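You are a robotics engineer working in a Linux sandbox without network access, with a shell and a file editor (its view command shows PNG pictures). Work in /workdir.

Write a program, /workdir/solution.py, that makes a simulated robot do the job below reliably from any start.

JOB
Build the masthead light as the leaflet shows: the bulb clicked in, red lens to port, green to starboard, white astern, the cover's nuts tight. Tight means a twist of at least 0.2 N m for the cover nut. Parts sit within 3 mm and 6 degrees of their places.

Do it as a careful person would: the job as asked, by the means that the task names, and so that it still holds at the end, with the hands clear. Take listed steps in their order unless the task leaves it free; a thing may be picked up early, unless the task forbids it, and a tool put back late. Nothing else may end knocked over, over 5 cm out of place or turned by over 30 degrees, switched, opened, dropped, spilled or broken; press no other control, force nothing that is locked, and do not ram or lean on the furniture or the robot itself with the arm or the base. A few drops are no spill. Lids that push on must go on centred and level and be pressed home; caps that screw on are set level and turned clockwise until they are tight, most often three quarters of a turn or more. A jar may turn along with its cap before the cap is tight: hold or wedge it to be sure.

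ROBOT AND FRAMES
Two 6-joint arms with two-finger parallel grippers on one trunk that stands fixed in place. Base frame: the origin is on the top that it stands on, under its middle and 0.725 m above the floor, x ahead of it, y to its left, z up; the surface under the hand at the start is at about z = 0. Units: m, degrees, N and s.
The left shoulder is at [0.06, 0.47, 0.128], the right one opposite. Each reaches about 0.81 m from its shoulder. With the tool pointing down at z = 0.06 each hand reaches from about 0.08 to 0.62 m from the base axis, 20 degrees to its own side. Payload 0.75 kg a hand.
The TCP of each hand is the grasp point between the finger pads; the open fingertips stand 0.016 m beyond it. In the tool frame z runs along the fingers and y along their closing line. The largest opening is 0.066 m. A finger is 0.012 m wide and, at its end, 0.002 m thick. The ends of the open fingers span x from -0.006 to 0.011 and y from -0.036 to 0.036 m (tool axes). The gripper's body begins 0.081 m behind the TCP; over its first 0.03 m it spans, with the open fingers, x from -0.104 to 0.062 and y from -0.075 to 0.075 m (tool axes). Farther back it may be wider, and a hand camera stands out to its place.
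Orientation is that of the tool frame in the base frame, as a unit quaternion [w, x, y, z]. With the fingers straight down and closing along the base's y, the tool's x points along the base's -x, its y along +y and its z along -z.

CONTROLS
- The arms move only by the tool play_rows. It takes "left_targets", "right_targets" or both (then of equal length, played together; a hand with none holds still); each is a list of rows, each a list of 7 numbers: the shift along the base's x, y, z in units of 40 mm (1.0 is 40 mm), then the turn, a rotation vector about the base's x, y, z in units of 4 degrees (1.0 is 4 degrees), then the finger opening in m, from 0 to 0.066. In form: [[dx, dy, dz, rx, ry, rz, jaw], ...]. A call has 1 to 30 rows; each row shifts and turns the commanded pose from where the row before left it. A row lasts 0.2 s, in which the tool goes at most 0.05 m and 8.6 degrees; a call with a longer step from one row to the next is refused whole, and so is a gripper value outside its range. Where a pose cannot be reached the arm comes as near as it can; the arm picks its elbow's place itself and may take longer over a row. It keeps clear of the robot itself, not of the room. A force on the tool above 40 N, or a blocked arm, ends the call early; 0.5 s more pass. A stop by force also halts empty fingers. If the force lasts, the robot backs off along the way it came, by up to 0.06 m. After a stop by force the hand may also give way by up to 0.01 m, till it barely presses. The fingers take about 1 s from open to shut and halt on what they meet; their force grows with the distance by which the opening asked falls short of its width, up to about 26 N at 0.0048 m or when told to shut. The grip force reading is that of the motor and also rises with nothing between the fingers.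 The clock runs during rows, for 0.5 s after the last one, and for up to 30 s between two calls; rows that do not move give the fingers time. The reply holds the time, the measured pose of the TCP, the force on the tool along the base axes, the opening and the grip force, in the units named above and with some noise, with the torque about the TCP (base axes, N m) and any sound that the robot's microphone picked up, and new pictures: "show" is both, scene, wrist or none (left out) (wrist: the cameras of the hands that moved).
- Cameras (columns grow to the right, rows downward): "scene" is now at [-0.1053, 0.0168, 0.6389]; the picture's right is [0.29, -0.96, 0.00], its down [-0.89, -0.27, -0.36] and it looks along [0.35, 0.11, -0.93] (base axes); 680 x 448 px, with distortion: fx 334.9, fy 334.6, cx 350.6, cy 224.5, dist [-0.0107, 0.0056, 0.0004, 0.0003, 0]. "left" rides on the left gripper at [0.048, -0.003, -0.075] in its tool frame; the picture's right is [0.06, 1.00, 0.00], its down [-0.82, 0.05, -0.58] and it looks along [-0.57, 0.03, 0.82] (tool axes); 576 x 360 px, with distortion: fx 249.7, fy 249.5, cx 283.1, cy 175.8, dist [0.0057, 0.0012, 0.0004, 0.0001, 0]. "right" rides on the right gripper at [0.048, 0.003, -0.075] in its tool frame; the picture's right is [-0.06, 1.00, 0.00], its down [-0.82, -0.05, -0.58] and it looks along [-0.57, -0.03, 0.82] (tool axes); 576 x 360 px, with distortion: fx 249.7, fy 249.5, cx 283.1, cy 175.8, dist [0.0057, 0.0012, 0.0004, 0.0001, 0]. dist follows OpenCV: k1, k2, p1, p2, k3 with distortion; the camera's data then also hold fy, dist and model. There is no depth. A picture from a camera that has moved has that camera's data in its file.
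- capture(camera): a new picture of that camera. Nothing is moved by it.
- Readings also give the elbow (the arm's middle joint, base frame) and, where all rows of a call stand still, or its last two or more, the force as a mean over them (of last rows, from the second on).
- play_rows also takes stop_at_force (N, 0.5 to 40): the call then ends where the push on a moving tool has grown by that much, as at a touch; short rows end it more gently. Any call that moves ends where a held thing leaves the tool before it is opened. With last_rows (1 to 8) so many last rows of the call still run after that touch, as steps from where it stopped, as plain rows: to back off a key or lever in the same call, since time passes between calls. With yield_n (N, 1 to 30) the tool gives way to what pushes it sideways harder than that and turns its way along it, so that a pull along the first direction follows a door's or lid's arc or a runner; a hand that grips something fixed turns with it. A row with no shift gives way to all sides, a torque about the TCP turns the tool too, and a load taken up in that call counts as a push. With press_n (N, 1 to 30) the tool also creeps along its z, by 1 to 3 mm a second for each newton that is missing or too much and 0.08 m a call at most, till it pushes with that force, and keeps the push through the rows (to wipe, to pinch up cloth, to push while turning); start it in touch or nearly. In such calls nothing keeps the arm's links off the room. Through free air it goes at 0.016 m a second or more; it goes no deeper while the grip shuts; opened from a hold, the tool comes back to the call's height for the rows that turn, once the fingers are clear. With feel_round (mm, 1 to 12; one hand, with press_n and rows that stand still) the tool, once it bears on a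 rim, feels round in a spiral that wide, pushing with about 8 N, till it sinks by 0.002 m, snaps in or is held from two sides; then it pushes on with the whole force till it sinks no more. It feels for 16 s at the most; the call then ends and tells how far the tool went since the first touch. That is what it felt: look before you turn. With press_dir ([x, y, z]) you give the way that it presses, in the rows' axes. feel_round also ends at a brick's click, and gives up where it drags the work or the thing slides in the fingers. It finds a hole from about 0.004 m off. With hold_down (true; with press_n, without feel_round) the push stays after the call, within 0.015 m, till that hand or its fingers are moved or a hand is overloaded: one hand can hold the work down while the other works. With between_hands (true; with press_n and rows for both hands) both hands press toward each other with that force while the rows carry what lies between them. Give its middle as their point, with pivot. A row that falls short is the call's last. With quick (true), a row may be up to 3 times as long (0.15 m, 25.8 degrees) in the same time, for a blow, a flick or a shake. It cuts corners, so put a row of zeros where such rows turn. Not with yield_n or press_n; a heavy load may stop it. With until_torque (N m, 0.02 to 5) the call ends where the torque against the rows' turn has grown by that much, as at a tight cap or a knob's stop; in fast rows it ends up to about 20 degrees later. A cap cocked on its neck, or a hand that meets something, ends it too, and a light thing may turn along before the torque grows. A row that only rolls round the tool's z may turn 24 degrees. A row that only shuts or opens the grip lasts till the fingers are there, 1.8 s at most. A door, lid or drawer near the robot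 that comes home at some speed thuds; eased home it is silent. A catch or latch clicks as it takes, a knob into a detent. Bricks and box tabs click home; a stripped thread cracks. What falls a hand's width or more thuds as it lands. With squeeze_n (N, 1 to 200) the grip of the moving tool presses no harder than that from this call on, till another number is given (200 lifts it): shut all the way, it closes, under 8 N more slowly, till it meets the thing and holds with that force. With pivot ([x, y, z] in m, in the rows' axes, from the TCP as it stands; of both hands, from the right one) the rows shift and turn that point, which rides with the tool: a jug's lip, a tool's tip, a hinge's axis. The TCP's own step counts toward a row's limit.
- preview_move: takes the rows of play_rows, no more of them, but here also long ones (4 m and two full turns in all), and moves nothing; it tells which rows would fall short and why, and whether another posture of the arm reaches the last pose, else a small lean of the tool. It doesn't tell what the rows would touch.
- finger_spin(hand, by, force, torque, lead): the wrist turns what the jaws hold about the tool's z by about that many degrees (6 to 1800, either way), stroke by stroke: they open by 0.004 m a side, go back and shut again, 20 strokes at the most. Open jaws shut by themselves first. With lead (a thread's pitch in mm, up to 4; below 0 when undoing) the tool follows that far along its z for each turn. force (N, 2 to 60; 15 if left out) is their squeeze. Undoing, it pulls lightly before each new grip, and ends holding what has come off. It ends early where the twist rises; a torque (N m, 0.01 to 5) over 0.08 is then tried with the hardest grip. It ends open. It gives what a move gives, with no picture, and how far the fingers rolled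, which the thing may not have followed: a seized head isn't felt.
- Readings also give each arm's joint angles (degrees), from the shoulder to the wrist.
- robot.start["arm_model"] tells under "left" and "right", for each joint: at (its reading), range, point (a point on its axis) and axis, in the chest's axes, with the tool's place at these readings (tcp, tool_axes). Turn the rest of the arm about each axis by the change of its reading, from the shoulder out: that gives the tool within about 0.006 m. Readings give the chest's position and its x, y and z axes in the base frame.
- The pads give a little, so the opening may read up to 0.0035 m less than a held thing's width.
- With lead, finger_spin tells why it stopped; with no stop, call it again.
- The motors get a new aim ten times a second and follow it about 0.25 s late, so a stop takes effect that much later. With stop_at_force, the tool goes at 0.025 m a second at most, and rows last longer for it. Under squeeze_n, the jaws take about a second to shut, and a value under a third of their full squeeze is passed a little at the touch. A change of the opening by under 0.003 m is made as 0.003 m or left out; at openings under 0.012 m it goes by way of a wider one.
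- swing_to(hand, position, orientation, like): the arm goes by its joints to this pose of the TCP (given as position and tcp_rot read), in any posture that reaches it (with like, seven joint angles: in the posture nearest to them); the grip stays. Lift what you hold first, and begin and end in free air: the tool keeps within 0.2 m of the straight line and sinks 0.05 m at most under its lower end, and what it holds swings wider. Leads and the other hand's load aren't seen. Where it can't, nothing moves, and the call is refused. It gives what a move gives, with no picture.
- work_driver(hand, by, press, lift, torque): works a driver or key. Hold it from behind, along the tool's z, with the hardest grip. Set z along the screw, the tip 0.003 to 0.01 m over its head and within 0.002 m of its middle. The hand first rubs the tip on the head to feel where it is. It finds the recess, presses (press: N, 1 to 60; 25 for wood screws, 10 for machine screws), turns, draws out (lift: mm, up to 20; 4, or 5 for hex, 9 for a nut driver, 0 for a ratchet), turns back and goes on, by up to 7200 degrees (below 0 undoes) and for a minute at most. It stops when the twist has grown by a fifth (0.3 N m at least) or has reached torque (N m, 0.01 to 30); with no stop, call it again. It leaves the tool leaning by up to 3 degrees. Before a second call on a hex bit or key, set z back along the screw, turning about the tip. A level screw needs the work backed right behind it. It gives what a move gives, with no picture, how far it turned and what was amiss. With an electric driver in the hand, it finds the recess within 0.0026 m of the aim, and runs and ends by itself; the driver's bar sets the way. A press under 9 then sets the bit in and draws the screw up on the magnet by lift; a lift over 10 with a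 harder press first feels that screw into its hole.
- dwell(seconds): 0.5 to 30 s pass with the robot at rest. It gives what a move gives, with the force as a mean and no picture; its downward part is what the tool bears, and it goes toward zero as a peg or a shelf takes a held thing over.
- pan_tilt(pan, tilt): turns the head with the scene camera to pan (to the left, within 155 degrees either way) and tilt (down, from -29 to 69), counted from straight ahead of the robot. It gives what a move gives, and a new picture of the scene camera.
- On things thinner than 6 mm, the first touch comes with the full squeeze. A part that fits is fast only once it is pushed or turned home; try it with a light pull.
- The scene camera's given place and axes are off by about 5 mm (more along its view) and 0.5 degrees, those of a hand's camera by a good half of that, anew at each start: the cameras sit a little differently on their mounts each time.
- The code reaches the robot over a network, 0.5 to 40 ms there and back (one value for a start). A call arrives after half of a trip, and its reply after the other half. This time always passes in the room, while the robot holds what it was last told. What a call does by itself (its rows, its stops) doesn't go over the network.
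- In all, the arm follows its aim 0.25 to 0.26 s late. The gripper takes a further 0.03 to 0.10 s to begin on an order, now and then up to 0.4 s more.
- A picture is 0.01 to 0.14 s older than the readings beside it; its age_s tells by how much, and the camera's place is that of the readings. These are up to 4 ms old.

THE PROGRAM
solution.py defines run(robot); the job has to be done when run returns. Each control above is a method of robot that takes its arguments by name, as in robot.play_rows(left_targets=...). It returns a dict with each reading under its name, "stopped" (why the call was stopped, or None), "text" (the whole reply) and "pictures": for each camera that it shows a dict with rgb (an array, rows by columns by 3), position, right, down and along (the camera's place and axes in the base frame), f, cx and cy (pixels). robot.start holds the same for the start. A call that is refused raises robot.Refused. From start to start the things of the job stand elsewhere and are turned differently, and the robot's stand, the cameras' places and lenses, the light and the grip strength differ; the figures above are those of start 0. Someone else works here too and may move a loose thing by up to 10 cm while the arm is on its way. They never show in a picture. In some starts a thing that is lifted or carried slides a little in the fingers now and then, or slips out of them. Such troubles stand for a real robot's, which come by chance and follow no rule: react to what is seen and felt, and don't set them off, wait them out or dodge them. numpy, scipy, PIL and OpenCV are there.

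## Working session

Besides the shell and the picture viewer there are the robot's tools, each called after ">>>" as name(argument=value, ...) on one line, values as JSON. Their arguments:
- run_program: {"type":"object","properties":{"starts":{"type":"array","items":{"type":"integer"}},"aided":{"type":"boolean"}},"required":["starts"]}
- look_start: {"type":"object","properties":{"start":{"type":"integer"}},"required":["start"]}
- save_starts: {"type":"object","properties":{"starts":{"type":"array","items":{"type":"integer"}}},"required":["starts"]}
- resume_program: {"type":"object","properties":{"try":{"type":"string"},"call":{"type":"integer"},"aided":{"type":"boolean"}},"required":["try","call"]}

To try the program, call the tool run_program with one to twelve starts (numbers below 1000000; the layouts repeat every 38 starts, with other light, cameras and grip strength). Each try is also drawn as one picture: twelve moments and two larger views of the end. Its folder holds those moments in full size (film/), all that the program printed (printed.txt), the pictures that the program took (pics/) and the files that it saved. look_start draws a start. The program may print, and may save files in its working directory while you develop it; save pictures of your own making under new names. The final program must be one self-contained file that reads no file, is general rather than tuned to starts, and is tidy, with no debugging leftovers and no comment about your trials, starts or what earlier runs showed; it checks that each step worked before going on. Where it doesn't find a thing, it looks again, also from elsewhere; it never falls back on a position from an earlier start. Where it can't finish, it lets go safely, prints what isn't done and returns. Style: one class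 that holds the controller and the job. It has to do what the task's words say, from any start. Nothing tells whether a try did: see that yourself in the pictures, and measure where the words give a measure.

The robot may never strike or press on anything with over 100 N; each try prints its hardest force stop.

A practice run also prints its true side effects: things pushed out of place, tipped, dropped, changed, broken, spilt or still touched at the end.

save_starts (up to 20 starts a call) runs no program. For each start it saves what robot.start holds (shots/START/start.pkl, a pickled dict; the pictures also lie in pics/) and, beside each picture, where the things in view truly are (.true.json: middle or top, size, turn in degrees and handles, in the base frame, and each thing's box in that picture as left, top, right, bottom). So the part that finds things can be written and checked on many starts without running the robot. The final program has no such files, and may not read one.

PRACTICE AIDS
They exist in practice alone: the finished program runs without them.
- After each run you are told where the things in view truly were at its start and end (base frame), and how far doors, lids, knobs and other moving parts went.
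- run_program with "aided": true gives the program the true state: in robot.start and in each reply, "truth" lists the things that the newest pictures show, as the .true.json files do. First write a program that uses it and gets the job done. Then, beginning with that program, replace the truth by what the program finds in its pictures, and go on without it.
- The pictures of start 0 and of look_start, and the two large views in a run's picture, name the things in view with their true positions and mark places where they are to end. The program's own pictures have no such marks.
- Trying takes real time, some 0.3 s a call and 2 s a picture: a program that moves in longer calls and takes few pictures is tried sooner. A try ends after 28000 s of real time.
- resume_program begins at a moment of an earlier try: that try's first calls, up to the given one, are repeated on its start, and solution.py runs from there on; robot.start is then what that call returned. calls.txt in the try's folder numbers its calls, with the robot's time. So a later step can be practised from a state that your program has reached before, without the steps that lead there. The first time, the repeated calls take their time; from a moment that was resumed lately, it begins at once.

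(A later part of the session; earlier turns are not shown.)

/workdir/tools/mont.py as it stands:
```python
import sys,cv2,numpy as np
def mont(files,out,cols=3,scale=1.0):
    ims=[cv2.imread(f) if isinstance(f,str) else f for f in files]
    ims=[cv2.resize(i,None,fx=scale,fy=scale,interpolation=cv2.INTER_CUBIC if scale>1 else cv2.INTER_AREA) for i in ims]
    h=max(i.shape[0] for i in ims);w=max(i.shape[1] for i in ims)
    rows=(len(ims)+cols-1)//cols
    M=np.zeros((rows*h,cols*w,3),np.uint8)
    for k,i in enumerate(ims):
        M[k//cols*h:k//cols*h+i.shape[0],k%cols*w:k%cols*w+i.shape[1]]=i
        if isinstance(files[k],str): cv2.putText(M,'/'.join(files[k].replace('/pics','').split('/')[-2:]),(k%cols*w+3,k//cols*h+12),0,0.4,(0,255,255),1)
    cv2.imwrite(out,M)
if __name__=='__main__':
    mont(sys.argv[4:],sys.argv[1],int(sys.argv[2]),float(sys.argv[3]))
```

```bash
cd /workdir; ls runs/004_start0 runs/004_start0/pics; cut -c1-700 runs/004_start0/printed.txt; head -20 runs/004_start0/calls.txt | cut -c1-300
```

```text
runs/004_start0:
calls.txt
film
film.png
log.pkl
pics
printed.txt
solution.py

runs/004_start0/pics:
000_left.json
000_left.png
000_right.json
000_right.png
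000_scene.json
000_scene.png
001_scene.json
001_scene.png
003_left.json
003_left.png
005_left.json
005_left.png
008_left.json
008_left.png
010_left.json
010_left.png
012_left.json
012_left.png
015_left.json
015_left.png
021_left.json
021_left.png
024_left.json
024_left.png
028_left.json
028_left.png
031_left.json
031_left.png
035_left.json
035_left.png
038_left.json
038_left.png
041_left.json
041_left.png
045_left.json
045_left.png
048_left.json
048_left.png
052_left.json
052_left.png
057_right.json
057_right.png
060_right.json
060_right.png
064_right.json
064_right.png
067_right.json
067_right.png
071_right.json
071_right.png
/workdir/runs/004_start0 ['Refused', 'start']
[{'name': 'red lens', 'centre': [0.094, 0.069, 0.025], 'size': [0.018, 0.067, 0.05], 'yaw': 27.0, 'tilt': 0, 'foot_top_z': [0.0, 0.05]}, {'name': 'green lens', 'centre': [0.064, 0.22, 0.025], 'size': [0.018, 0.067, 0.05], 'yaw': 53.0, 'tilt': 0, 'foot_top_z': [0.0, 0.05]}, {'name': 'white lens', 'centre': [0.244, 0.399, 0.025], 'size': [0.024, 0.077, 0.05], 'yaw': 102.0, 'tilt': 0, 'foot_top_z': [0.0, 0.05]}, {'name': 'light cover', 'centre': [0.406, -0.097, 0.01], 'size': [0.114, 0.114, 0.019], 'yaw': -91.0, 'tilt': 0, 'foot_top_z': [0.0, 0.019]}, {'name': 'led bulb', 'centre': [0.242, 0.307, 0.022], 'size': [0.021, 0.021, 0.044], 'yaw': 91.0, 'tilt': 0, 'foot_top_z': [0.0, 0.044]}, {'name'
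clock: 1.3
left_position: [0.2837, 0.4358, 0.3095]
left_tcp_rot: [-0.006, 0.0, 1.0, 0.002]
left_ft_force: [0.9, -0.4, 0.0]
left_ft_torque: [0.07, -0.04, 0.03]
left_grip_width: 0.0659
left_grip_force: 0.0
left_joint angles: [8.7, -22.5, 0.0, 96.9, -0.1, 106.4, 8.6]
left_elbow: [0.001, 0.479, 0.4279]
right_position: [0.3969, -0.47, 0.3044]
right_tcp_rot: [-0.007, 0.001, 1.0, -0.001]
right_ft_force: [3.5, -0.3, 2.7]
right_ft_torque: [-0.06, 0.19, -0.02]
right_grip_width: 0.0659
right_grip_force: 0.0
right_joint angles: [0.1, -2.0, 0.0, 77.7, -0.1, 105.1, 0.2]
right_elbow: [0.109, -0.4699, 0.43]
chest position: [0.0, -0.0001, 0.128]
chest axes: [[1.0, 0.0, 0.0], [0.0, 1.0, 0.0], [0.0, 0.0, 1.0]]
head pan, tilt: [0.1, 55.0]
move left [0.41 0.33 0.22] err mm [-1.5  0.9  0.1] deg [-0.05 -0.13 -0.25] None [1.4, -0.5, 4.1] [29.2, -13.6, 0.0, 111.4, -17.0, 56.5, 35.2]
move left [0.41 0.23 0.22] err mm [-1.2  1.3 -5.1] deg [0.55 0.2  0.15] None [-5.7, 6.2, -3.9] [43.9, -1.9, 0.0, 99.9, -23.4, 62.0, 51.2]
move left [0.41 0.13 0.22] err mm [ 0.6 -0.6 -0.7] deg [ 0.22 -0.02  0.06] None [-5.8, 8.0, -4.5] [53.7, 12.7, 0.0, 80.2, -25.4, 70.4, 58.8]
move left [0.37 0.13 0.15] err mm [ 0.8 -1.6  4.7] deg [-0.36 -0.29  0.07] None [0.2, 0.5, 1.4] [52.9, 14.5, 0.0, 86.2, -12.7, 70.1, 56.3]
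move left [0.37 0.23 0.15] err mm [ 0.5  0.2 -6.6] deg [0.89 0.75 0.23] None [7.3, -7.7, 1.2] [42.9, 2.0, 0.0, 105.2, -11.6, 63.3, 47.3]
move left [0.37 0.33 0.15] err mm [-0.1  0.8  3.3] deg [-0.36  0.07  0.07] None [6.5, -4.7, 2.3] [28.0, -10.1, 0.0, 117.1, -7.6, 59.9, 31.1]
clock: 12.1
left_position: [0.3699, 0.3308, 0.1533]
left_tcp_rot: [0.13, -0.001, 0.992, -0.003]
left_ft_force: [6.5, -4.7, 2.3]
left_mean force: [6.99, -4.01, 1.54]
left_ft_torque: [0.22, 0.19, 0.0]
left_grip_width: 0.0659
left_grip_force: 0.1
left_joint angles: [28.0, -10.1, 0.0, 117.1, -7.6, 59.9, 31.1]
left_elbow: [0.0649, 0.4671, 0.4341]
right_position: [0.3967, -0.47, 0.3041]
right_tcp_rot: [-0.007, 0.001, 1.0, -0.001]
right_ft_force: [1.4, -0.6, 1.5]
right_mean force: [1.67, 0.24, 1.29]
right_ft_torque: [-0.04, 0.07, -0.01]
right_grip_width: 0.0659
right_grip_force: 0.0
right_joint angles: [0.1, -2.0, 0.0, 77.8, -0.1, 105.1, 0.2]
right_elbow: [0.109, -0.4699, 0.43]
left joints allow a turn about the tool's z of: [200.0, -140.0]
chest position: [0.0, -0.0001, 0.128]
chest axes: [[1.0, 0.0, 0.0], [0.0, 1.0, 0.0], [0.0, 0.0, 1.0]]
head pan, tilt: [0.0, 55.0]
clock: 13.2
left_position: [0.3698, 0.3309, 0.1532]
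left_tcp_rot: [0.13, -0.001, 0.992, -0.003]
left_ft_force: [6.4, -4.3, 1.3]
left_mean force: [6.92, -4.37, 1.76]
left_ft_torque: [0.18, 0.15, -0.01]
left_grip_width: 0.0659
left_grip_force: 0.0
left_joint angles: [28.0, -10.1, 0.0, 117.1, -7.6, 59.9, 31.1]
left_elbow: [0.0649, 0.4671, 0.4341]
right_position: [0.3967, -0.47, 0.3041]
right_tcp_rot: [-0.007, 0.001, 1.0, -0.001]
right_ft_force: [1.8, -0.4, 1.2]
right_mean force: [1.45, 0.26, 1.12]
right_ft_torque: [-0.07, 0.07, 0.02]
right_grip_width: 0.0659
right_grip_force: 0.0
right_joint angles: [0.1, -2.0, 0.0, 77.8, -0.1, 105.1, 0.2]
right_elbow: [0.109, -0.4699, 0.43]
left joints allow a turn about the tool's z of: [200.0, -140.0]
chest position: [0.0, -0.0001, 0.128]
chest axes: [[1.0, 0.0, 0.0], [0.0, 1.0, 0.0], [0.0, 0.0, 1.0]]
head pan, tilt: [0.0, 55.0]
clock: 14.3
left_position: [0.3697, 0.3309, 0.1532]
left_tcp_rot: [0.13, 0.0, 0.992, -0.004]
left_ft_force: [7.2, -2.7, 0.8]
left_mean force: [6.6, -3.99, 1.24]
left_ft_torque: [0.19, 0.14, 0.01]
left_grip_width: 0.0659
left_grip_force: 0.1
left_joint angles: [28.0, -10.1, 0.0, 117.1, -7.6, 59.9, 31.1]
left_elbow: [0.0649, 0.4671, 0.4341]
right_position: [0.3967, -0.47, 0.304]
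right_tcp_rot: [-0.007, 0.001, 1.0, -0.001]
right_ft_force: [-0.2, 0.2, 0.5]
right_mean force: [1.55, 0.11, 0.95]
right_ft_torque: [-0.06, 0.05, -0.05]
right_grip_width: 0.0659
right_grip_force: 0.1
right_joint angles: [0.1, -2.0, 0.0, 77.8, -0.1, 105.1, 0.2]
right_elbow: [0.109, -0.4699, 0.43]
left joints allow a turn about the tool's z of: [200.0, -140.0]
chest position: [0.0, -0.0001, 0.128]
chest axes: [[1.0, 0.0, 0.0], [0.0, 1.0, 0.0], [0.0, 0.0, 1.0]]
head pan, tilt: [0.0, 55.0]
move left [0.32 0.11 0.15] err mm [-0.8  2.5  0.3] deg [-0.23 -1.03 -0.23] None [-6.0, 7.8, -3.6] [54.4, 16.7, 0.0, 82.6, -0.7, 80.0, 54.1]
move left [0.32 0.11 0.15] err mm [ 0.1 -0.8  0. ] deg [ 0.23 -0.11  0.  ] None [-6.5, 7.2, -3.9] [54.3, 17.9, 0.0, 80.9, -0.1, 81.4, 54.3]
move left [0.32 0.11 0.12] err mm [ 1.  -1.8  2.4] deg [-0.05  0.77  0.59] None [-3.1, 3.5, 1.0] [53.9, 19.4, 0.0, 83.9, 0.7, 77.1, 9.2]
move left [0.32 0.11 0.12] err mm [ 1.4  0.7 -3.8] deg [0.11 0.57 0.08] None [3.7, -6.4, 1.9] [53.8, 19.4, 0.0, 85.2, 0.3, 76.0, 8.8]
move left [0.32 0.11 0.12] err mm [-0.6  0.4 -4.5] deg [0.24 0.73 0.32] None [5.9, -7.5, 1.6] [54.0, 19.3, 0.0, 85.3, 0.4, 76.0, -35.9]
move left [0.32 0.11 0.12] err mm [-1.2  0.4 -4. ] deg [ 0.41  0.57 -0.49] None [2.2, -3.8, -4.1] [54.2, 19.3, 0.0, 85.4, 0.2, 76.1, -36.5]
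move left [0.32 0.11 0.12] err mm [-0.2  0.5  1. ] deg [-0.51  1.53  0.18] None [2.2, -3.7, -0.9] [53.5, 19.0, 0.0, 84.8, 1.5, 76.7, -81.7]
move left [0.32 0.11 0.12] err mm [2.4 0.  1.4] deg [-0.3   0.12 -0.23] None [6.0, -8.8, 0.5] [53.8, 18.9, 0.0, 84.9, 0.2, 76.1, -81.5]
move left [0.32 0.11 0.12] err mm [-1.5  0.6  7.5] deg [ 1.34  2.06 86.94] None [-3.7, 6.0, -0.4] [53.4, 18.9, 0.0, 83.8, 2.0, 78.3, -175.1]
move left [0.32 0.11 0.12] err mm [-2.6 -0.4  7.4] deg [ 1.38  1.94 86.68] None [-2.8, 4.1, -2.3] [53.6, 18.9, 0.0, 83.8, 1.9, 78.3, -175.1]
move left [0.242 0.307 0.08 ] err mm [  74.8 -197.8   47.4] deg [  3.12   0.62 176.45] None [-1.7, 3.2, 0.7] [53.8, 18.9, 0.0, 83.8, 1.8, 78.3, -175.1]
move left [0.242 0.307 0.08 ] err mm [  74.3 -197.7   47.4] deg [2.6800e+00 3.0000e-02 1.7621e+02] None [-5.1, 6.3, -2.4] [54.0, 18.9, 0.0, 83.8, 1.4, 78.4, -175.1]
move left [0.22 0.33 0.08] err mm [  95.2 -221.6   47.7] deg [2.6800e+00 3.0000e-02 1.7605e+02] None [-2.3, 2.8, -2.0] [54.2, 18.9, 0.0, 83.7, 1.4, 78.4, -175.1]
move left [0.22 0.33 0.08] err mm [  95.5 -221.5   47.6] deg [2.5200e+00 1.0000e-01 1.7595e+02] None [2.7, -3.1, 1.7] [54.2, 18.9, 0.0, 83.8, 1.3, 78.4, -175.2]
move left [0.094 0.069 0.09 ] err mm [-0.2  1.2  2.7] deg [ 2.07  0.51 -0.59] None [-0.4, 6.2, 0.9] [85.0, 14.0, 0.0, 98.1, 0.3, 70.1, 4.3]
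move left [0.094 0.069 0.09 ] err mm [ 0.1 -1.7 -3.3] deg [ 0.4   0.12 -0.1 ] None [1.1, -7.0, 1.0] [85.1, 14.0, 0.0, 99.3, 0.2, 67.3, 4.9]
move left [0.064 0.22  0.09 ] err mm [ 0.1 -1.6  2.8] deg [-0.48 -0.04  0.23] None [0.9, -7.1, -0.3] [89.1, -14.0, 0.0, 132.1, 0.0, 61.5, 9.3]
move left [0.064 0.22  0.09 ] err mm [-0.3 -0.7  1.9] deg [-0.4  -0.12  0.23] None [-0.4, -4.2, -0.5] [89.2, -14.0, 0.0, 132.2, -0.1, 61.4, 9.4]
move left [ 0.25 -0.06  0.07] err mm [-2.5  0.6 -5.3] deg [ 0.41 -0.01 -0.37] None [-5.7, 16.6, -2.0] [70.6, 48.3, 0.0, 45.3, -0.1, 86.8, 0.2]
move left [ 0.25 -0.06  0.07] err mm [-0.2  1.  -3.9] deg [ 0.32  0.06 -0.05] None [-5.2, 13.5, -2.6] [70.3, 48.4, 0.0, 44.9, -0.1, 87.1, 0.2]
taken dict_keys(['stopped', 'text', 'taken', 'truth', 'pictures']) [{'name': 'red lens', 'centre': [0.094, 0.069, 0.025], 'size': [0.018, 0.067, 0.05], 'yaw': 27.0, 'tilt': 0, 'foot_top_z': [0.0, 0.05]}, {'name': 'green lens', 'centre': [0.064, 0.22, 0.025], 'size': [0.018, 0.067, 0.05], 'yaw': 53.0, 'tilt': 0, 'foot_top_z': [0.0, 0.05]}, {'name': 'white lens', 'centre': [0.244, 0.399, 0.025], 'size': [0.024, 0.077, 0.05], 'yaw': 102.0, 'tilt': 0, 'foot_top_z': [0.0, 0.05]}, {'name': 'light cover', 'centre': [0.406, -0.097, 0.01], 'size': [0.114, 0.114, 0.019], 'yaw': -91.0, 'tilt': 0, 'foot_top_z': [0.0, 0.019]}, {'name': 'led bulb', 'centre': [0.242, 0.307, 0.022], 'size': [0.021, 0.021, 0
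move left [0.25 0.3  0.2 ] err mm [  -2.5 -258.9  -97. ] deg [ -1.23  -0.99 -33.44] stopped in row 6 (left hand): the force on the tool passed its limit at 63 N (the readings are from after the stop); the commanded pose is now the measured one [-3.8, 7.3, -2.0] [66.4, 23.1, 0.0, 81.9, 0.0, 73.4, 2.9]
move right [ 0.33 -0.2   0.2 ] err mm [-4.4 -4.5 -0.6] deg [-0.09  0.21 -0.08] None [-6.1, -6.7, -2.4] [45.0, 3.5, 0.0, 91.3, 0.1, 85.5, 0.1]
move right [ 0.33 -0.2   0.2 ] err mm [ 1.7  1.5 -0.8] deg [ 0.26 -0.02 -0.08] None [-6.7, -6.2, -3.9] [45.0, 4.8, 0.0, 89.6, 0.1, 85.5, 0.1]
move right [ 0.4 -0.1  0.1] err mm [-1.8 -1.6 -0.9] deg [-0.24  0.27  0.03] None [-8.1, -8.8, -0.8] [47.4, 31.3, 0.0, 69.3, 0.1, 79.9, 2.2]
move right [ 0.4 -0.1  0.1] err mm [ 0.3  1.  -0.4] deg [-0.02 -0.26  0.03] None [-5.6, -7.1, -0.5] [47.6, 31.6, 0.0, 68.6, -0.3, 79.8, 2.4]
move right [ 0.4  -0.1   0.05] err mm [1.4 2.6 4.4] deg [ 0.41 -0.7   0.18] None [1.7, 1.4, 4.6] [47.6, 33.9, 0.0, 73.6, -0.3, 71.9, 2.4]
move right [ 0.4  -0.1   0.05] err mm [ 0.3  0.7 -1.1] deg [0.   0.   0.03] None [-2.2, -2.2, 1.8] [47.5, 34.2, 0.0, 74.0, 0.0, 71.8, 2.3]
move right [ 0.242 -0.129  0.05 ] err mm [ 1.7 -3.5 -5.7] deg [-1.14  0.65 -0.08] None [4.8, 8.3, -1.8] [61.5, 14.8, 0.0, 107.1, 0.0, 59.5, 16.5]
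move right [ 0.242 -0.129  0.05 ] err mm [-0.7  0.5  0.1] deg [-0.04  0.11 -0.08] None [4.9, 7.8, -1.8] [62.1, 14.0, 0.0, 107.1, 0.0, 59.1, 17.1]
move right [ 0.242 -0.129  0.03 ] err mm [0.2 2.  9.4] deg [ 0.99 -0.58 -0.08] None [1.2, 0.8, 3.9] [62.1, 14.6, 0.0, 108.6, 0.0, 55.7, 17.1]
move right [ 0.242 -0.129  0.03 ] err mm [-0.9  0.3  0. ] deg [ 0.3  -0.12  0.18] None [0.1, 1.1, 3.1] [62.1, 15.8, 0.0, 108.9, 0.0, 55.1, 16.8]
{'stopped': None, 'text': 'right hand would fall short: row 1 (row 1: the arm would meet the other arm; short by 0.229 m and 0.0 degrees; no clear posture reaches the last pose from here)', 'right hand would fall short': 'row 1 (row 1: the arm would meet the other arm; short by 0.229 m and 0.0 degrees; no clear posture reaches the last pose from here)', 'truth': [{'name': 'red lens', 'centre': [0.094, 0.069, 0.025], 'size': [0.018, 0.067, 0.05], 'yaw': 27.0, 'tilt': 0, 'foot_top_z': [0.0, 0.05]}, {'name': 'green lens', 'centre': [0.064, 0.22, 0.025], 'size': [0.018, 0.067, 0.05], 'yaw': 53.0, 'tilt': 0, 'foot_top_z': [0.0, 0.05]}, {'name': 'white lens', 'centre': [0.244, 0.399, 0.025], 'size
1 1.3 s pan_tilt
2 3.6 s play_rows
3 3.6 s capture
4 5.3 s play_rows
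5 5.3 s capture
6 7.0 s play_rows
7 7.0 s capture
8 8.6 s play_rows
9 8.6 s capture
10 10.3 s play_rows
11 10.3 s capture
12 12.1 s play_rows
13 12.1 s capture
14 13.2 s play_rows
15 14.3 s play_rows
16 16.8 s play_rows
17 17.9 s play_rows
18 17.9 s capture
19 20.5 s play_rows
20 21.6 s play_rows
```

View /workdir/runs/004_start0/film.png

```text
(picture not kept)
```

```bash
cd /workdir; cat > tools/rm.py <<'E'
import sys,cv2
sys.path.insert(0,'tools')
from mont import mont
# rotated montage: out cols scale files
ims=[]
for f in sys.argv[4:]:
    i=cv2.imread(f)
    if 'scene' not in f: i=i[::-1,::-1].copy()
    cv2.putText(i,f.split('/')[-1][:-4],(3,10),0,0.35,(0,255,255),1)
    ims.append(i)
mont(ims,sys.argv[1],int(sys.argv[2]),float(sys.argv[3]))
E
python3 tools/rm.py view/m.png 2 1.6 runs/004_start0/pics/{003,008,015,010}_left.png;python3 tools/rm.py view/m2.png 2 1.6 runs/004_start0/pics/{021,024,028,031}_left.png
```

```text
(no output)
```

View /workdir/view/m.png

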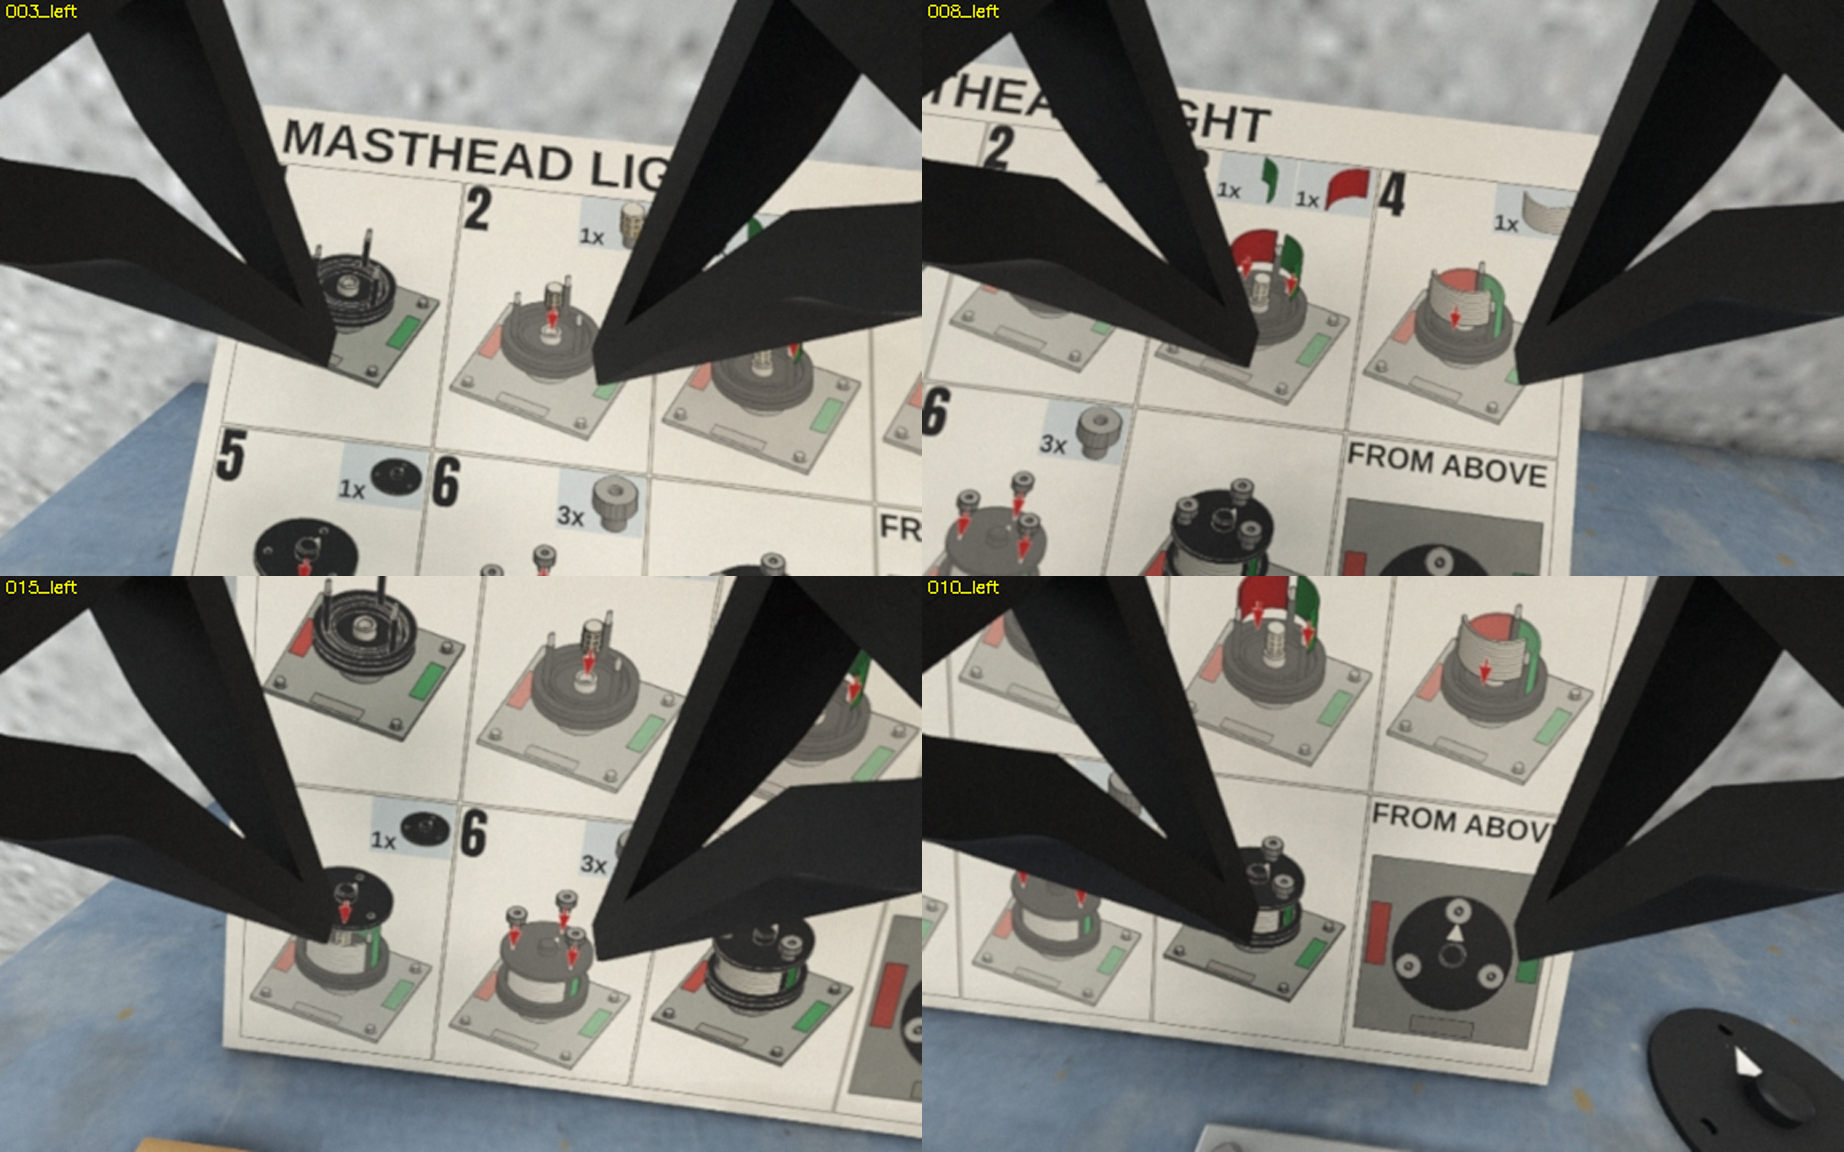

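View /workdir/view/m2.png

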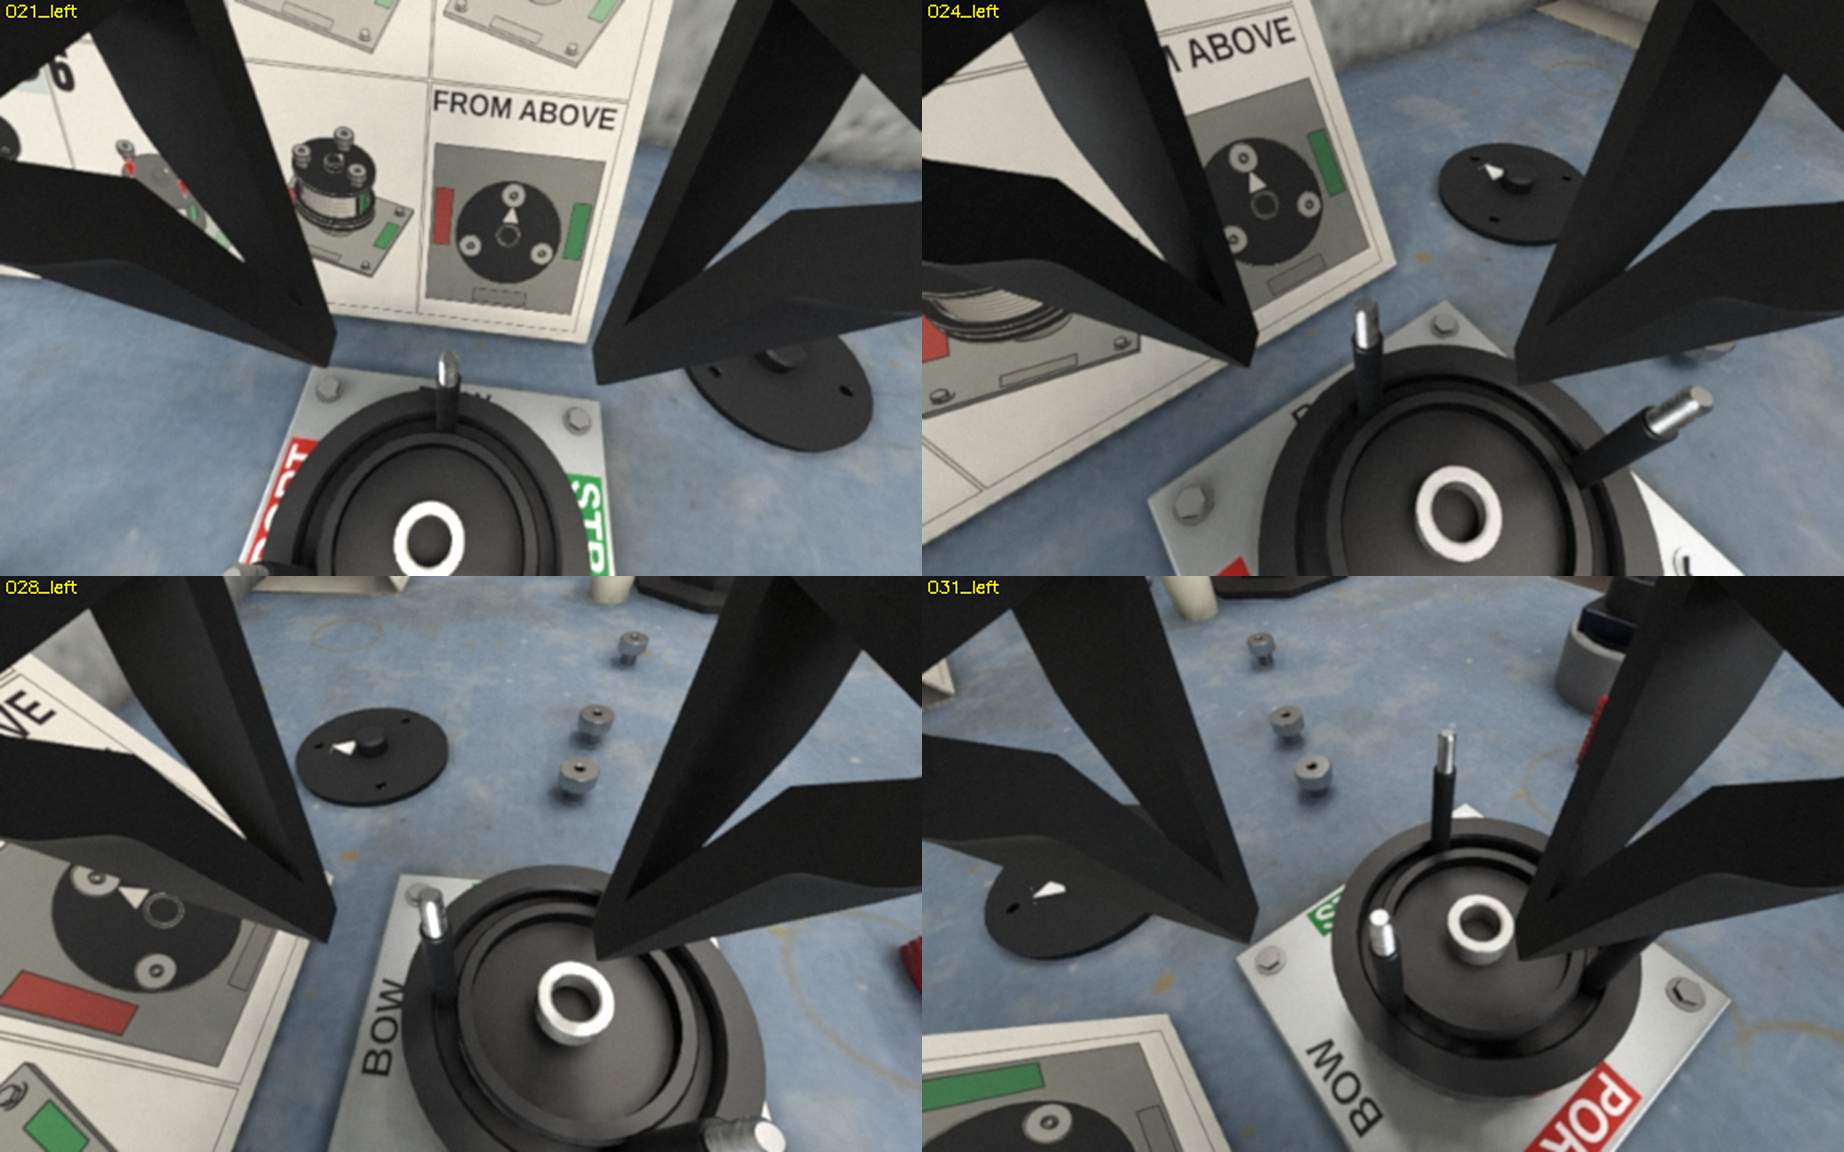

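```bash
cd /workdir; python3 tools/rm.py view/m.png 2 1.4 runs/004_start0/pics/{045_left,048_left,052_left,060_right,064_right,067_right}.png
```

```text
(no output)
```

View /workdir/view/m.png

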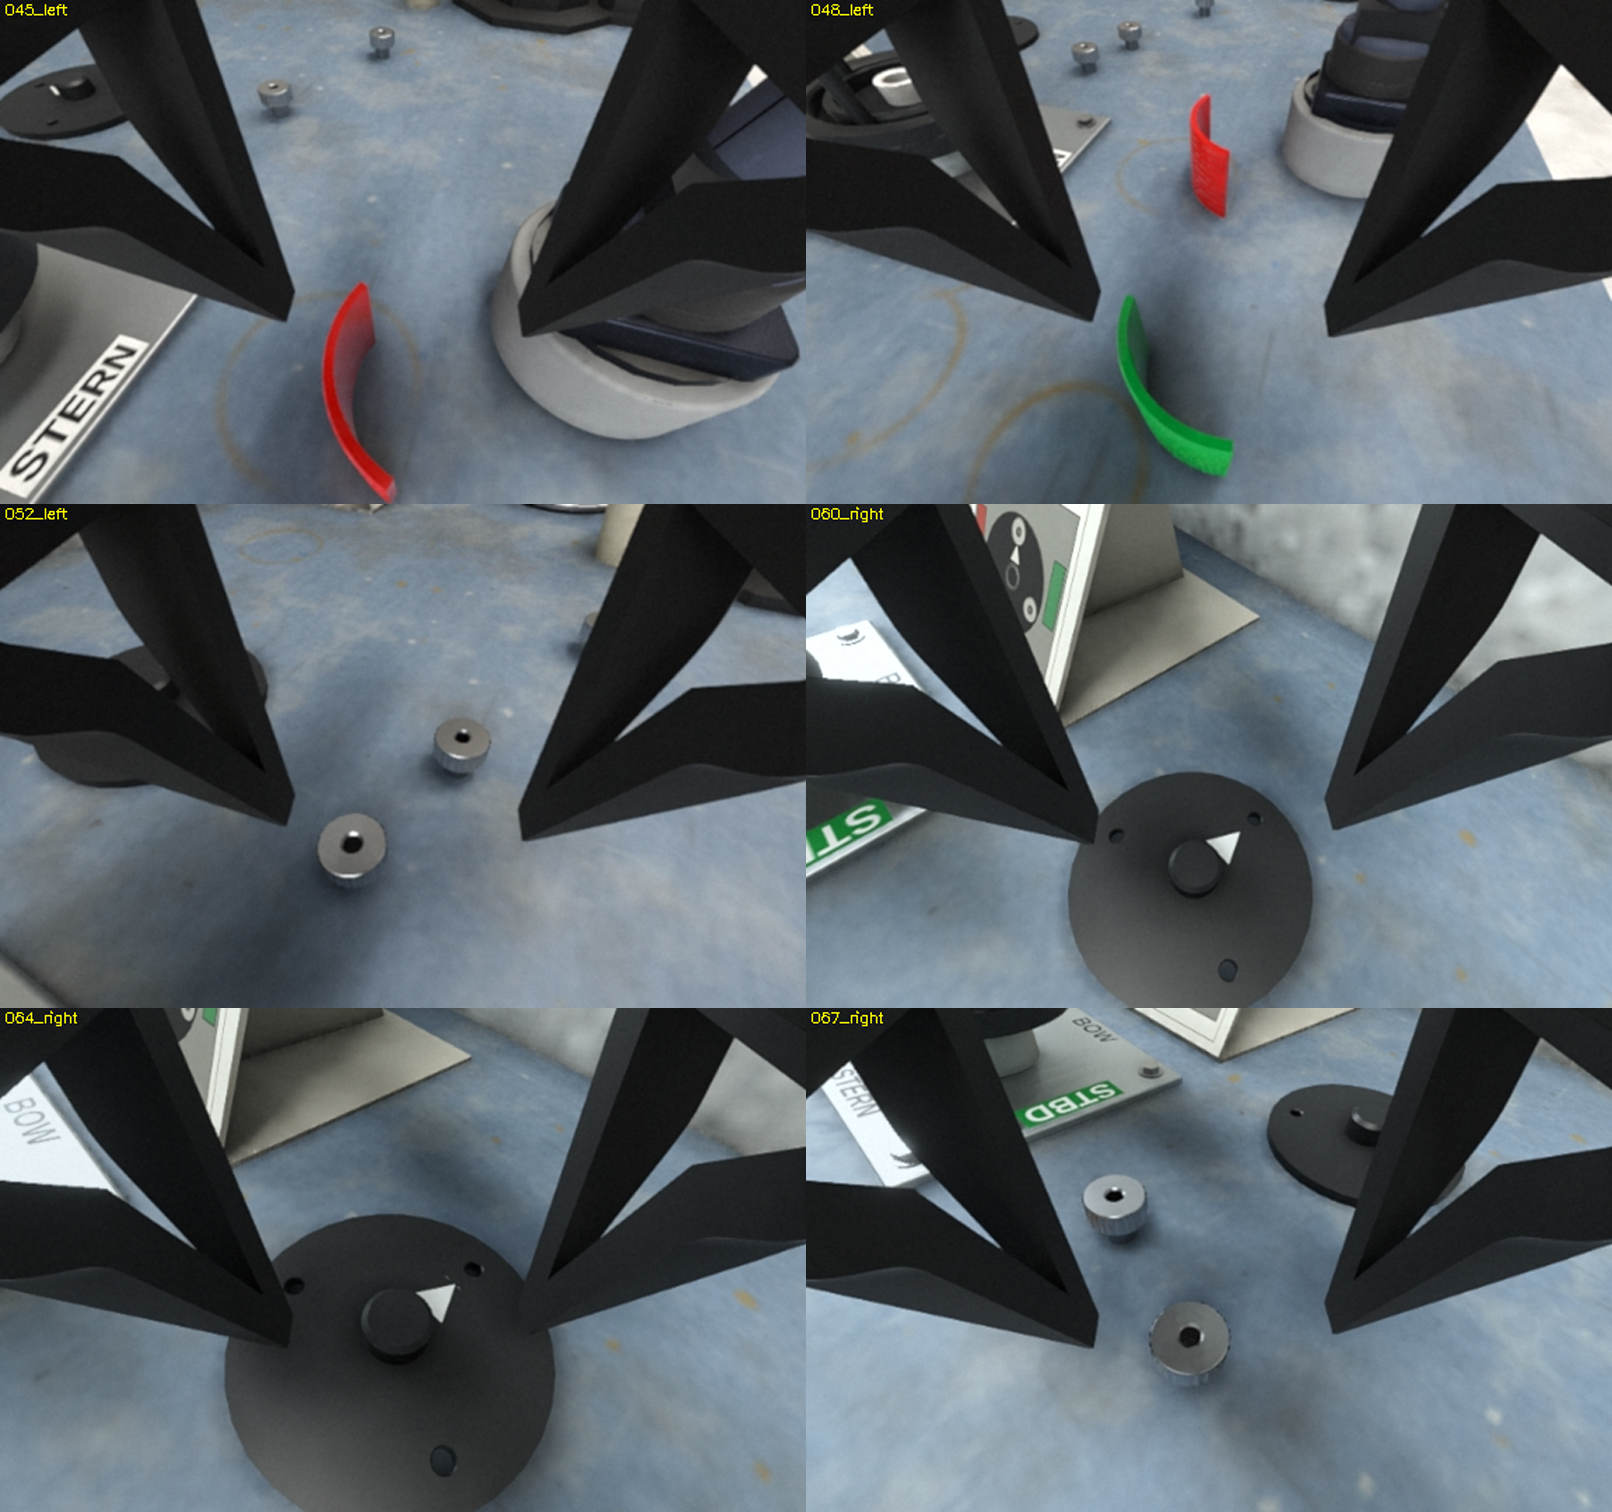

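```bash
cd /workdir; cat > dev/kin.py <<'E'
import numpy as np
from scipy.spatial.transform import Rotation as Rot
def q2R(q): return Rot.from_quat([q[1],q[2],q[3],q[0]]).as_matrix()
def rv2R(v): return Rot.from_rotvec(v).as_matrix()
def R2rv(R): return Rot.from_matrix(R).as_rotvec()
def down(yaw,lean=0):
    return Rot.from_euler('z',yaw,degrees=True).as_matrix()@Rot.from_euler('y',-lean,degrees=True).as_matrix()@np.diag([-1.,1,-1])
def T_(R,p):
    T=np.eye(4);T[:3,:3]=R;T[:3,3]=p;return T
J6=[0,1,3,4,5,6]
class Kin:
    def __init__(s,start,h):
        m=start['arm_model'][h]; c=np.array(start['chest position'])
        s.q0=np.radians(m['at'])[J6]; s.pt=np.array(m['point'])[J6]+c
        a=np.array(m['axis'])[J6]; s.ax=a/np.linalg.norm(a,axis=1)[:,None]
        s.T0=T_(Rot.from_matrix(np.array(m['tool_axes']).T).as_matrix(),np.array(m['tcp'])+c)
        s.lim=np.radians(m['range'])[J6]
    def fk(s,q,jac=False):
        T=np.eye(4);A=[];P=[]
        for a,p,d in zip(s.ax,s.pt,q-s.q0):
            A.append(T[:3,:3]@a);P.append(T[:3,:3]@p+T[:3,3])
            R=rv2R(a*d);T=T@T_(R,p-R@p)
        T=T@s.T0
        if not jac: return T
        A=np.array(A);P=np.array(P)
        s.A,s.P=A,P
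        return T,np.vstack([np.cross(A,T[:3,3]-P).T,A.T])
    def ik(s,G,q):
        q=np.array(q,float)
        for i in range(60):
            T,J=s.fk(q,True)
            e=np.r_[G[:3,3]-T[:3,3],R2rv(G[:3,:3]@T[:3,:3].T)]
            if np.abs(e).max()<1e-7: break
            d=np.linalg.solve(J.T@J+1e-7*np.eye(6),J.T@e)
            q+=d*min(1,0.4/np.abs(d).max())
        return q
E
cat > /tmp/a.py <<'E'
import sys,pickle;sys.path.insert(0,'dev')
from kin import *
np.set_printoptions(precision=2,suppress=True,linewidth=150)
st=pickle.load(open('shots/0/start.pkl','rb'));K=Kin(st,'left')
L=pickle.load(open('runs/004_start0/log.pkl','rb'))
last=None
for t,r in L[:40]:
    if 'left_position' in r: last=r
    elif 'left' in r['pictures']:
        q=np.radians(last['left_joint angles'])[J6];T=K.fk(q);R=q2R(last['left_tcp_rot']);p=r['pictures']['left']
        print((T[:3,3]-last['left_position'])*1000,np.degrees(R2rv(T[:3,:3]@R.T)), R.T@(p['position']-last['left_position'])*1000, R.T@p['along']*100)
print(K.fk(np.zeros(6),True)[0][:3,3]*1000,K.P*1000)
E
python3 /tmp/a.py
```

```text
[ 0.16 -0.02  0.14] [ 0.06 -0.04  0.1 ] [ 47.5   -3.48 -75.31] [-57.37   3.56  81.83]
[ 0.27 -0.05 -0.03] [-0.02 -0.05 -0.1 ] [ 47.34  -3.39 -75.32] [-57.48   3.22  81.77]
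[-0.16 -0.16  0.08] [-0.02  0.07  0.05] [ 46.9   -3.66 -75.16] [-57.35   3.42  81.85]
[-0.12 -0.75  0.6 ] [-0.02 -0.06 -0.05] [ 47.44  -3.6  -75.25] [-57.43   3.5   81.79]
[0.13 0.11 0.22] [-0.02 -0.11 -0.04] [ 47.48  -3.39 -75.16] [-57.54   3.3   81.72]
[-0.14  0.34 -0.2 ] [-0.03  0.06 -0.04] [ 47.52  -3.6  -75.26] [-57.35   3.21  81.86]
[-0.27 -0.19 -0.37] [-0.01  0.1   0.02] [ 47.25  -3.5  -75.21] [-57.31   3.33  81.88]
[ 0.11  0.22 -0.27] [ 0.17 -0.02  0.03] [ 46.96  -3.41 -75.49] [-57.37   3.51  81.83]
[-0.33 -0.09 -0.3 ] [ 0.08  0.06 -0.13] [ 46.72  -2.64 -75.55] [-57.44   3.37  81.8 ]
[-0.04  0.15 -0.07] [0.07 0.   0.01] [ 47.05  -2.36 -75.25] [-57.44   3.42  81.79]
[ 0.03  0.14 -0.33] [ 0.03 -0.03  0.05] [ 48.08  -2.44 -75.44] [-57.32   3.49  81.87]
[-0.22 -0.05 -0.38] [0.08 0.04 0.01] [ 48.09  -2.3  -75.47] [-57.41   3.45  81.8 ]
[-0.4   0.06 -0.58] [ 0.18  0.06 -0.06] [ 48.23  -2.3  -75.18] [-57.43   3.35  81.8 ]
[-0.22  0.14 -0.32] [0.14 0.11 0.01] [ 46.73  -2.96 -75.46] [-57.42   3.33  81.81]
[119.47 469.92 927.8 ] [[ 60.   469.9   80.  ]
 [ 60.   469.9  128.  ]
 [119.53 469.86 428.09]
 [119.57 469.88 628.16]
 [119.56 469.93 728.09]
 [119.56 469.91 832.8 ]]
```

```bash
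cd /workdir; cat > dev/lib1.py <<'E'
import pickle
class C:
    def __init__(s,robot):
        s.r=robot; s.last=dict(robot.start); s.jaw={h:min(0.066,s.last[h+'_grip_width']) for h in('left','right')}; s.log=[]
        s.cmd={h:s.pose(h) for h in ('left','right')}
        if 'arm_model' in robot.start: s.K={h:Kin(robot.start,h) for h in s.cmd}
    def pose(s,h): return T_(q2R(s.last[h+'_tcp_rot']),s.last[h+'_position'])
    def q(s,h): return np.radians(s.last[h+'_joint angles'])[J6]
    def take(s,r,tag=''):
        s.last={**s.last,**r}; s.log.append((tag,dict(s.last),{h:s.cmd[h].copy() for h in s.cmd})); return r
    def move(s,h,p,R,jaw=None,step=0.03,astep=7,hold=2,**kw):
        if jaw is not None: s.jaw[h]=jaw
        d=np.array(p)-s.cmd[h][:3,3]; rv=np.degrees(R2rv(R@s.cmd[h][:3,:3].T))
        n=int(max(1,np.ceil(np.linalg.norm(d)/step),np.ceil(np.linalg.norm(rv)/astep)))
        n=min(n,30-hold)
        rows=[list(d/n/0.04)+list(rv/n/4)+[s.jaw[h]]]*n+[[0]*6+[s.jaw[h]]]*hold
        r=s.r.play_rows(**{h+'_targets':[[float(x) for x in w] for w in rows]},**kw)
        s.cmd[h]=T_(R,p); s.take(r,'move')
        if r['stopped']:
            print('STOP',p,r['stopped']); s.cmd[h]=s.pose(h)
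        return r
    def cap(s,c,tag=''): return s.take(s.r.capture(camera=c),'cap'+tag)
    def save(s): pickle.dump(s.log,open('log.pkl','wb'))
E
cat dev/kin.py dev/lib1.py > solution.py; cat >> solution.py <<'E'
def run(robot):
    c=C(robot); h='left'
    c.take(robot.pan_tilt(pan=10,tilt=60),'cap')
    B=np.array([0.312,0.125,0])
    def u(y): return np.array([np.cos(np.radians(y)),np.sin(np.radians(y)),0])
    try:
        for yaw in (60,20,-20,-55,-90,-130,-170):
            c.move(h,B-0.02*u(yaw)+[0,0,0.22],down(yaw)); c.cap(h)
            c.move(h,B+0.005*u(yaw)+[0,0,0.15],down(yaw)); c.cap(h)
        c.move(h,B+[0,0,0.2],down(-100))
        for yaw,lean,back,z in ((-90,25,0.11,0.15),(-70,45,0.15,0.14),(-55,25,0.11,0.15),(-30,45,0.15,0.14),(-10,25,0.11,0.15)):
            c.move(h,B-back*u(yaw)+[0,0,z],down(yaw,lean)); c.cap(h)
        # hysteresis: same pose from different sides
        P=B+[0,0,0.16];R=down(-55)
        c.move(h,P+[0,0,0.03],R)
        for d in (u(35),-u(35),u(-55),-u(-55),np.array([0,0,1.]),np.array([0,0,-.6])):
            c.move(h,P+0.03*d,R); c.move(h,P,R,step=0.01); c.cap(h,'hyst')
        for rv in ([0,0,.2],[0,0,-.2],.15*u(35),-.15*u(35),.15*u(-55),-.15*u(-55)):
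            c.move(h,P,rv2R(rv)@R); c.move(h,P,R,astep=3); c.cap(h,'hyst')
        for jaw in (0.05,0.035,0.022,0.012,0.0,0.066):
            c.move(h,P,R,jaw=jaw); c.cap(h,'jaw')
        # small steps
        for d in (u(35),u(-55),np.array([0,0,1.])):
            for k in list(range(1,9))+list(range(7,-9,-1))+list(range(-7,1)):
                c.move(h,P+0.0015*k*d,R,hold=1)
        for p,yaw in (((0.22,0.2,0.2),-55),((0.15,0.1,0.2),-70),((0.2,0,0.2),-70),((0.2,0,0.06),-70),((0.2,0.15,0.15),-70),((0.17,0.22,0.06),-70),((0.17,0.22,0.2),-70),((0.22,0.33,0.2),-40),((0.242,0.307,0.08),-40),((0.22,0.33,0.075),-40),((0.24,0.4,0.10),-10),((0.24,0.42,0.2),-10),((0.33,0.42,0.07),-10),((0.33,0.3,0.2),-30)):
            c.move(h,p,down(yaw)); c.cap(h,'wide')
    finally:
        c.save()
E
```

```text
(no output)
```

>>> run_program(starts=[0,38], aided=true)

```text
start 0: the program ran to its end; ended at 199 s after 213 calls; force stops 0; side effects: none; picture: runs/005_start0/film.png
truly, at the start (base frame, m): red lens middle [0.094, 0.069, 0.025], turned 27.0 degrees; green lens middle [0.064, 0.22, 0.025], turned 53.0 degrees; white lens middle [0.244, 0.399, 0.025], turned 102.0 degrees; light cover middle [0.406, -0.097, 0.01], turned -91.0 degrees; led bulb middle [0.242, 0.307, 0.022], turned 91.0 degrees; cover nut middle [0.242, -0.129, 0.012], turned -42.0 degrees; cover nut middle [0.197, -0.256, 0.012], turned -164.0 degrees; cover nut middle [0.258, -0.065, 0.012], turned 110.0 degrees; leaflet middle [0.545, -0.62, 0.133], turned -90.0 degrees; bulb block middle [0.328, 0.42, 0.007], turned -90.0 degrees; catch pot middle [0.278, -0.58, 0.043], turned -90.0 degrees; liner cup middle [0.198, -0.42, 0.033], turned -90.0 degrees; leaflet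 middle [0.495, 0.232, 0.133], turned -90.0 degrees; pot lid middle [0.363, -0.78, 0.017], turned -90.0 degrees
truly, at the end (base frame, m): red lens middle [0.094, 0.069, 0.025], turned 27.0 degrees; green lens middle [0.064, 0.22, 0.025], turned 53.0 degrees; white lens middle [0.244, 0.399, 0.025], turned 102.0 degrees; light cover middle [0.406, -0.097, 0.01], turned -91.0 degrees; led bulb middle [0.242, 0.307, 0.022], turned 91.0 degrees; cover nut middle [0.242, -0.129, 0.012], turned -42.0 degrees; cover nut middle [0.197, -0.256, 0.012], turned -164.0 degrees; cover nut middle [0.258, -0.065, 0.012], turned 110.0 degrees; leaflet middle [0.495, 0.232, 0.133], turned -90.0 degrees; bulb block middle [0.328, 0.42, 0.007], turned -90.0 degrees; leaflet middle [0.545, -0.62, 0.133], turned -90.0 degrees; catch pot middle [0.278, -0.58, 0.043], turned -90.0 degrees; liner cup middle [0.198, -0.42, 0.033], turned -90.0 degrees; pot lid middle [0.363, -0.78, 0.017], turned -90.0 degrees

start 38: the program ran to its end; ended at 205 s after 213 calls; force stops 0; side effects: none; picture: runs/005_start38/film.png
truly, at the start (base frame, m): red lens middle [0.094, 0.069, 0.025], turned 27.0 degrees; green lens middle [0.064, 0.22, 0.025], turned 53.0 degrees; white lens middle [0.244, 0.399, 0.025], turned 102.0 degrees; light cover middle [0.406, -0.097, 0.01], turned -91.0 degrees; led bulb middle [0.242, 0.307, 0.022], turned 91.0 degrees; cover nut middle [0.242, -0.129, 0.012], turned -42.0 degrees; cover nut middle [0.197, -0.256, 0.012], turned -164.0 degrees; cover nut middle [0.258, -0.065, 0.012], turned 110.0 degrees; bulb block middle [0.328, 0.42, 0.007], turned -90.0 degrees; leaflet middle [0.545, -0.62, 0.133], turned -90.0 degrees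; catch pot middle [0.278, -0.58, 0.043], turned -90.0 degrees; liner cup middle [0.198, -0.42, 0.033], turned -90.0 degrees; leaflet middle [0.495, 0.232, 0.133], turned -90.0 degrees; pot lid middle [0.363, -0.78, 0.017], turned -90.0 degrees
truly, at the end (base frame, m): red lens middle [0.094, 0.069, 0.025], turned 27.0 degrees; green lens middle [0.064, 0.22, 0.025], turned 53.0 degrees; white lens middle [0.244, 0.399, 0.025], turned 102.0 degrees; light cover middle [0.406, -0.097, 0.01], turned -91.0 degrees; led bulb middle [0.242, 0.307, 0.022], turned 91.0 degrees; cover nut middle [0.242, -0.129, 0.012], turned -42.0 degrees; cover nut middle [0.197, -0.256, 0.012], turned -164.0 degrees; cover nut middle [0.258, -0.065, 0.012], turned 110.0 degrees; leaflet middle [0.495, 0.232, 0.133], turned -90.0 degrees; bulb block middle [0.328, 0.42, 0.007], turned -90.0 degrees; leaflet middle [0.545, -0.62, 0.133], turned -90.0 degrees; catch pot middle [0.278, -0.58, 0.043], turned -90.0 degrees; liner cup middle [0.198, -0.42, 0.033], turned -90.0 degrees; pot lid middle [0.363, -0.78, 0.017], turned -90.0 degrees
```

```bash
cd /workdir; ls runs; cat runs/00[5-9]*/printed.txt | cut -c1-300
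```

```text
002_start1
004_start0
005_start0
005_start38
```

```bash
cd /workdir; ls runs/005_start0/pics/*left.png | xargs -n1 basename | cut -c1-3 | tr '\n' ' '; F=(runs/005_start0/pics/*left.png); python3 tools/rm.py view/m.png 3 1.15 ${F[1]} ${F[7]} ${F[8]} ${F[15]} ${F[16]} ${F[18]} ${F[34]} ${F[36]} ${F[46]}
```

```text
000 003 005 008 010 012 015 017 019 022 024 026 029 031 033 037 039 042 044 046 051 055 058 062 065 069 072 076 079 083 086 090 092 094 096 099 101 103 214 216 219 221 223 225 227 230 232 234 236 238 240 243 
```

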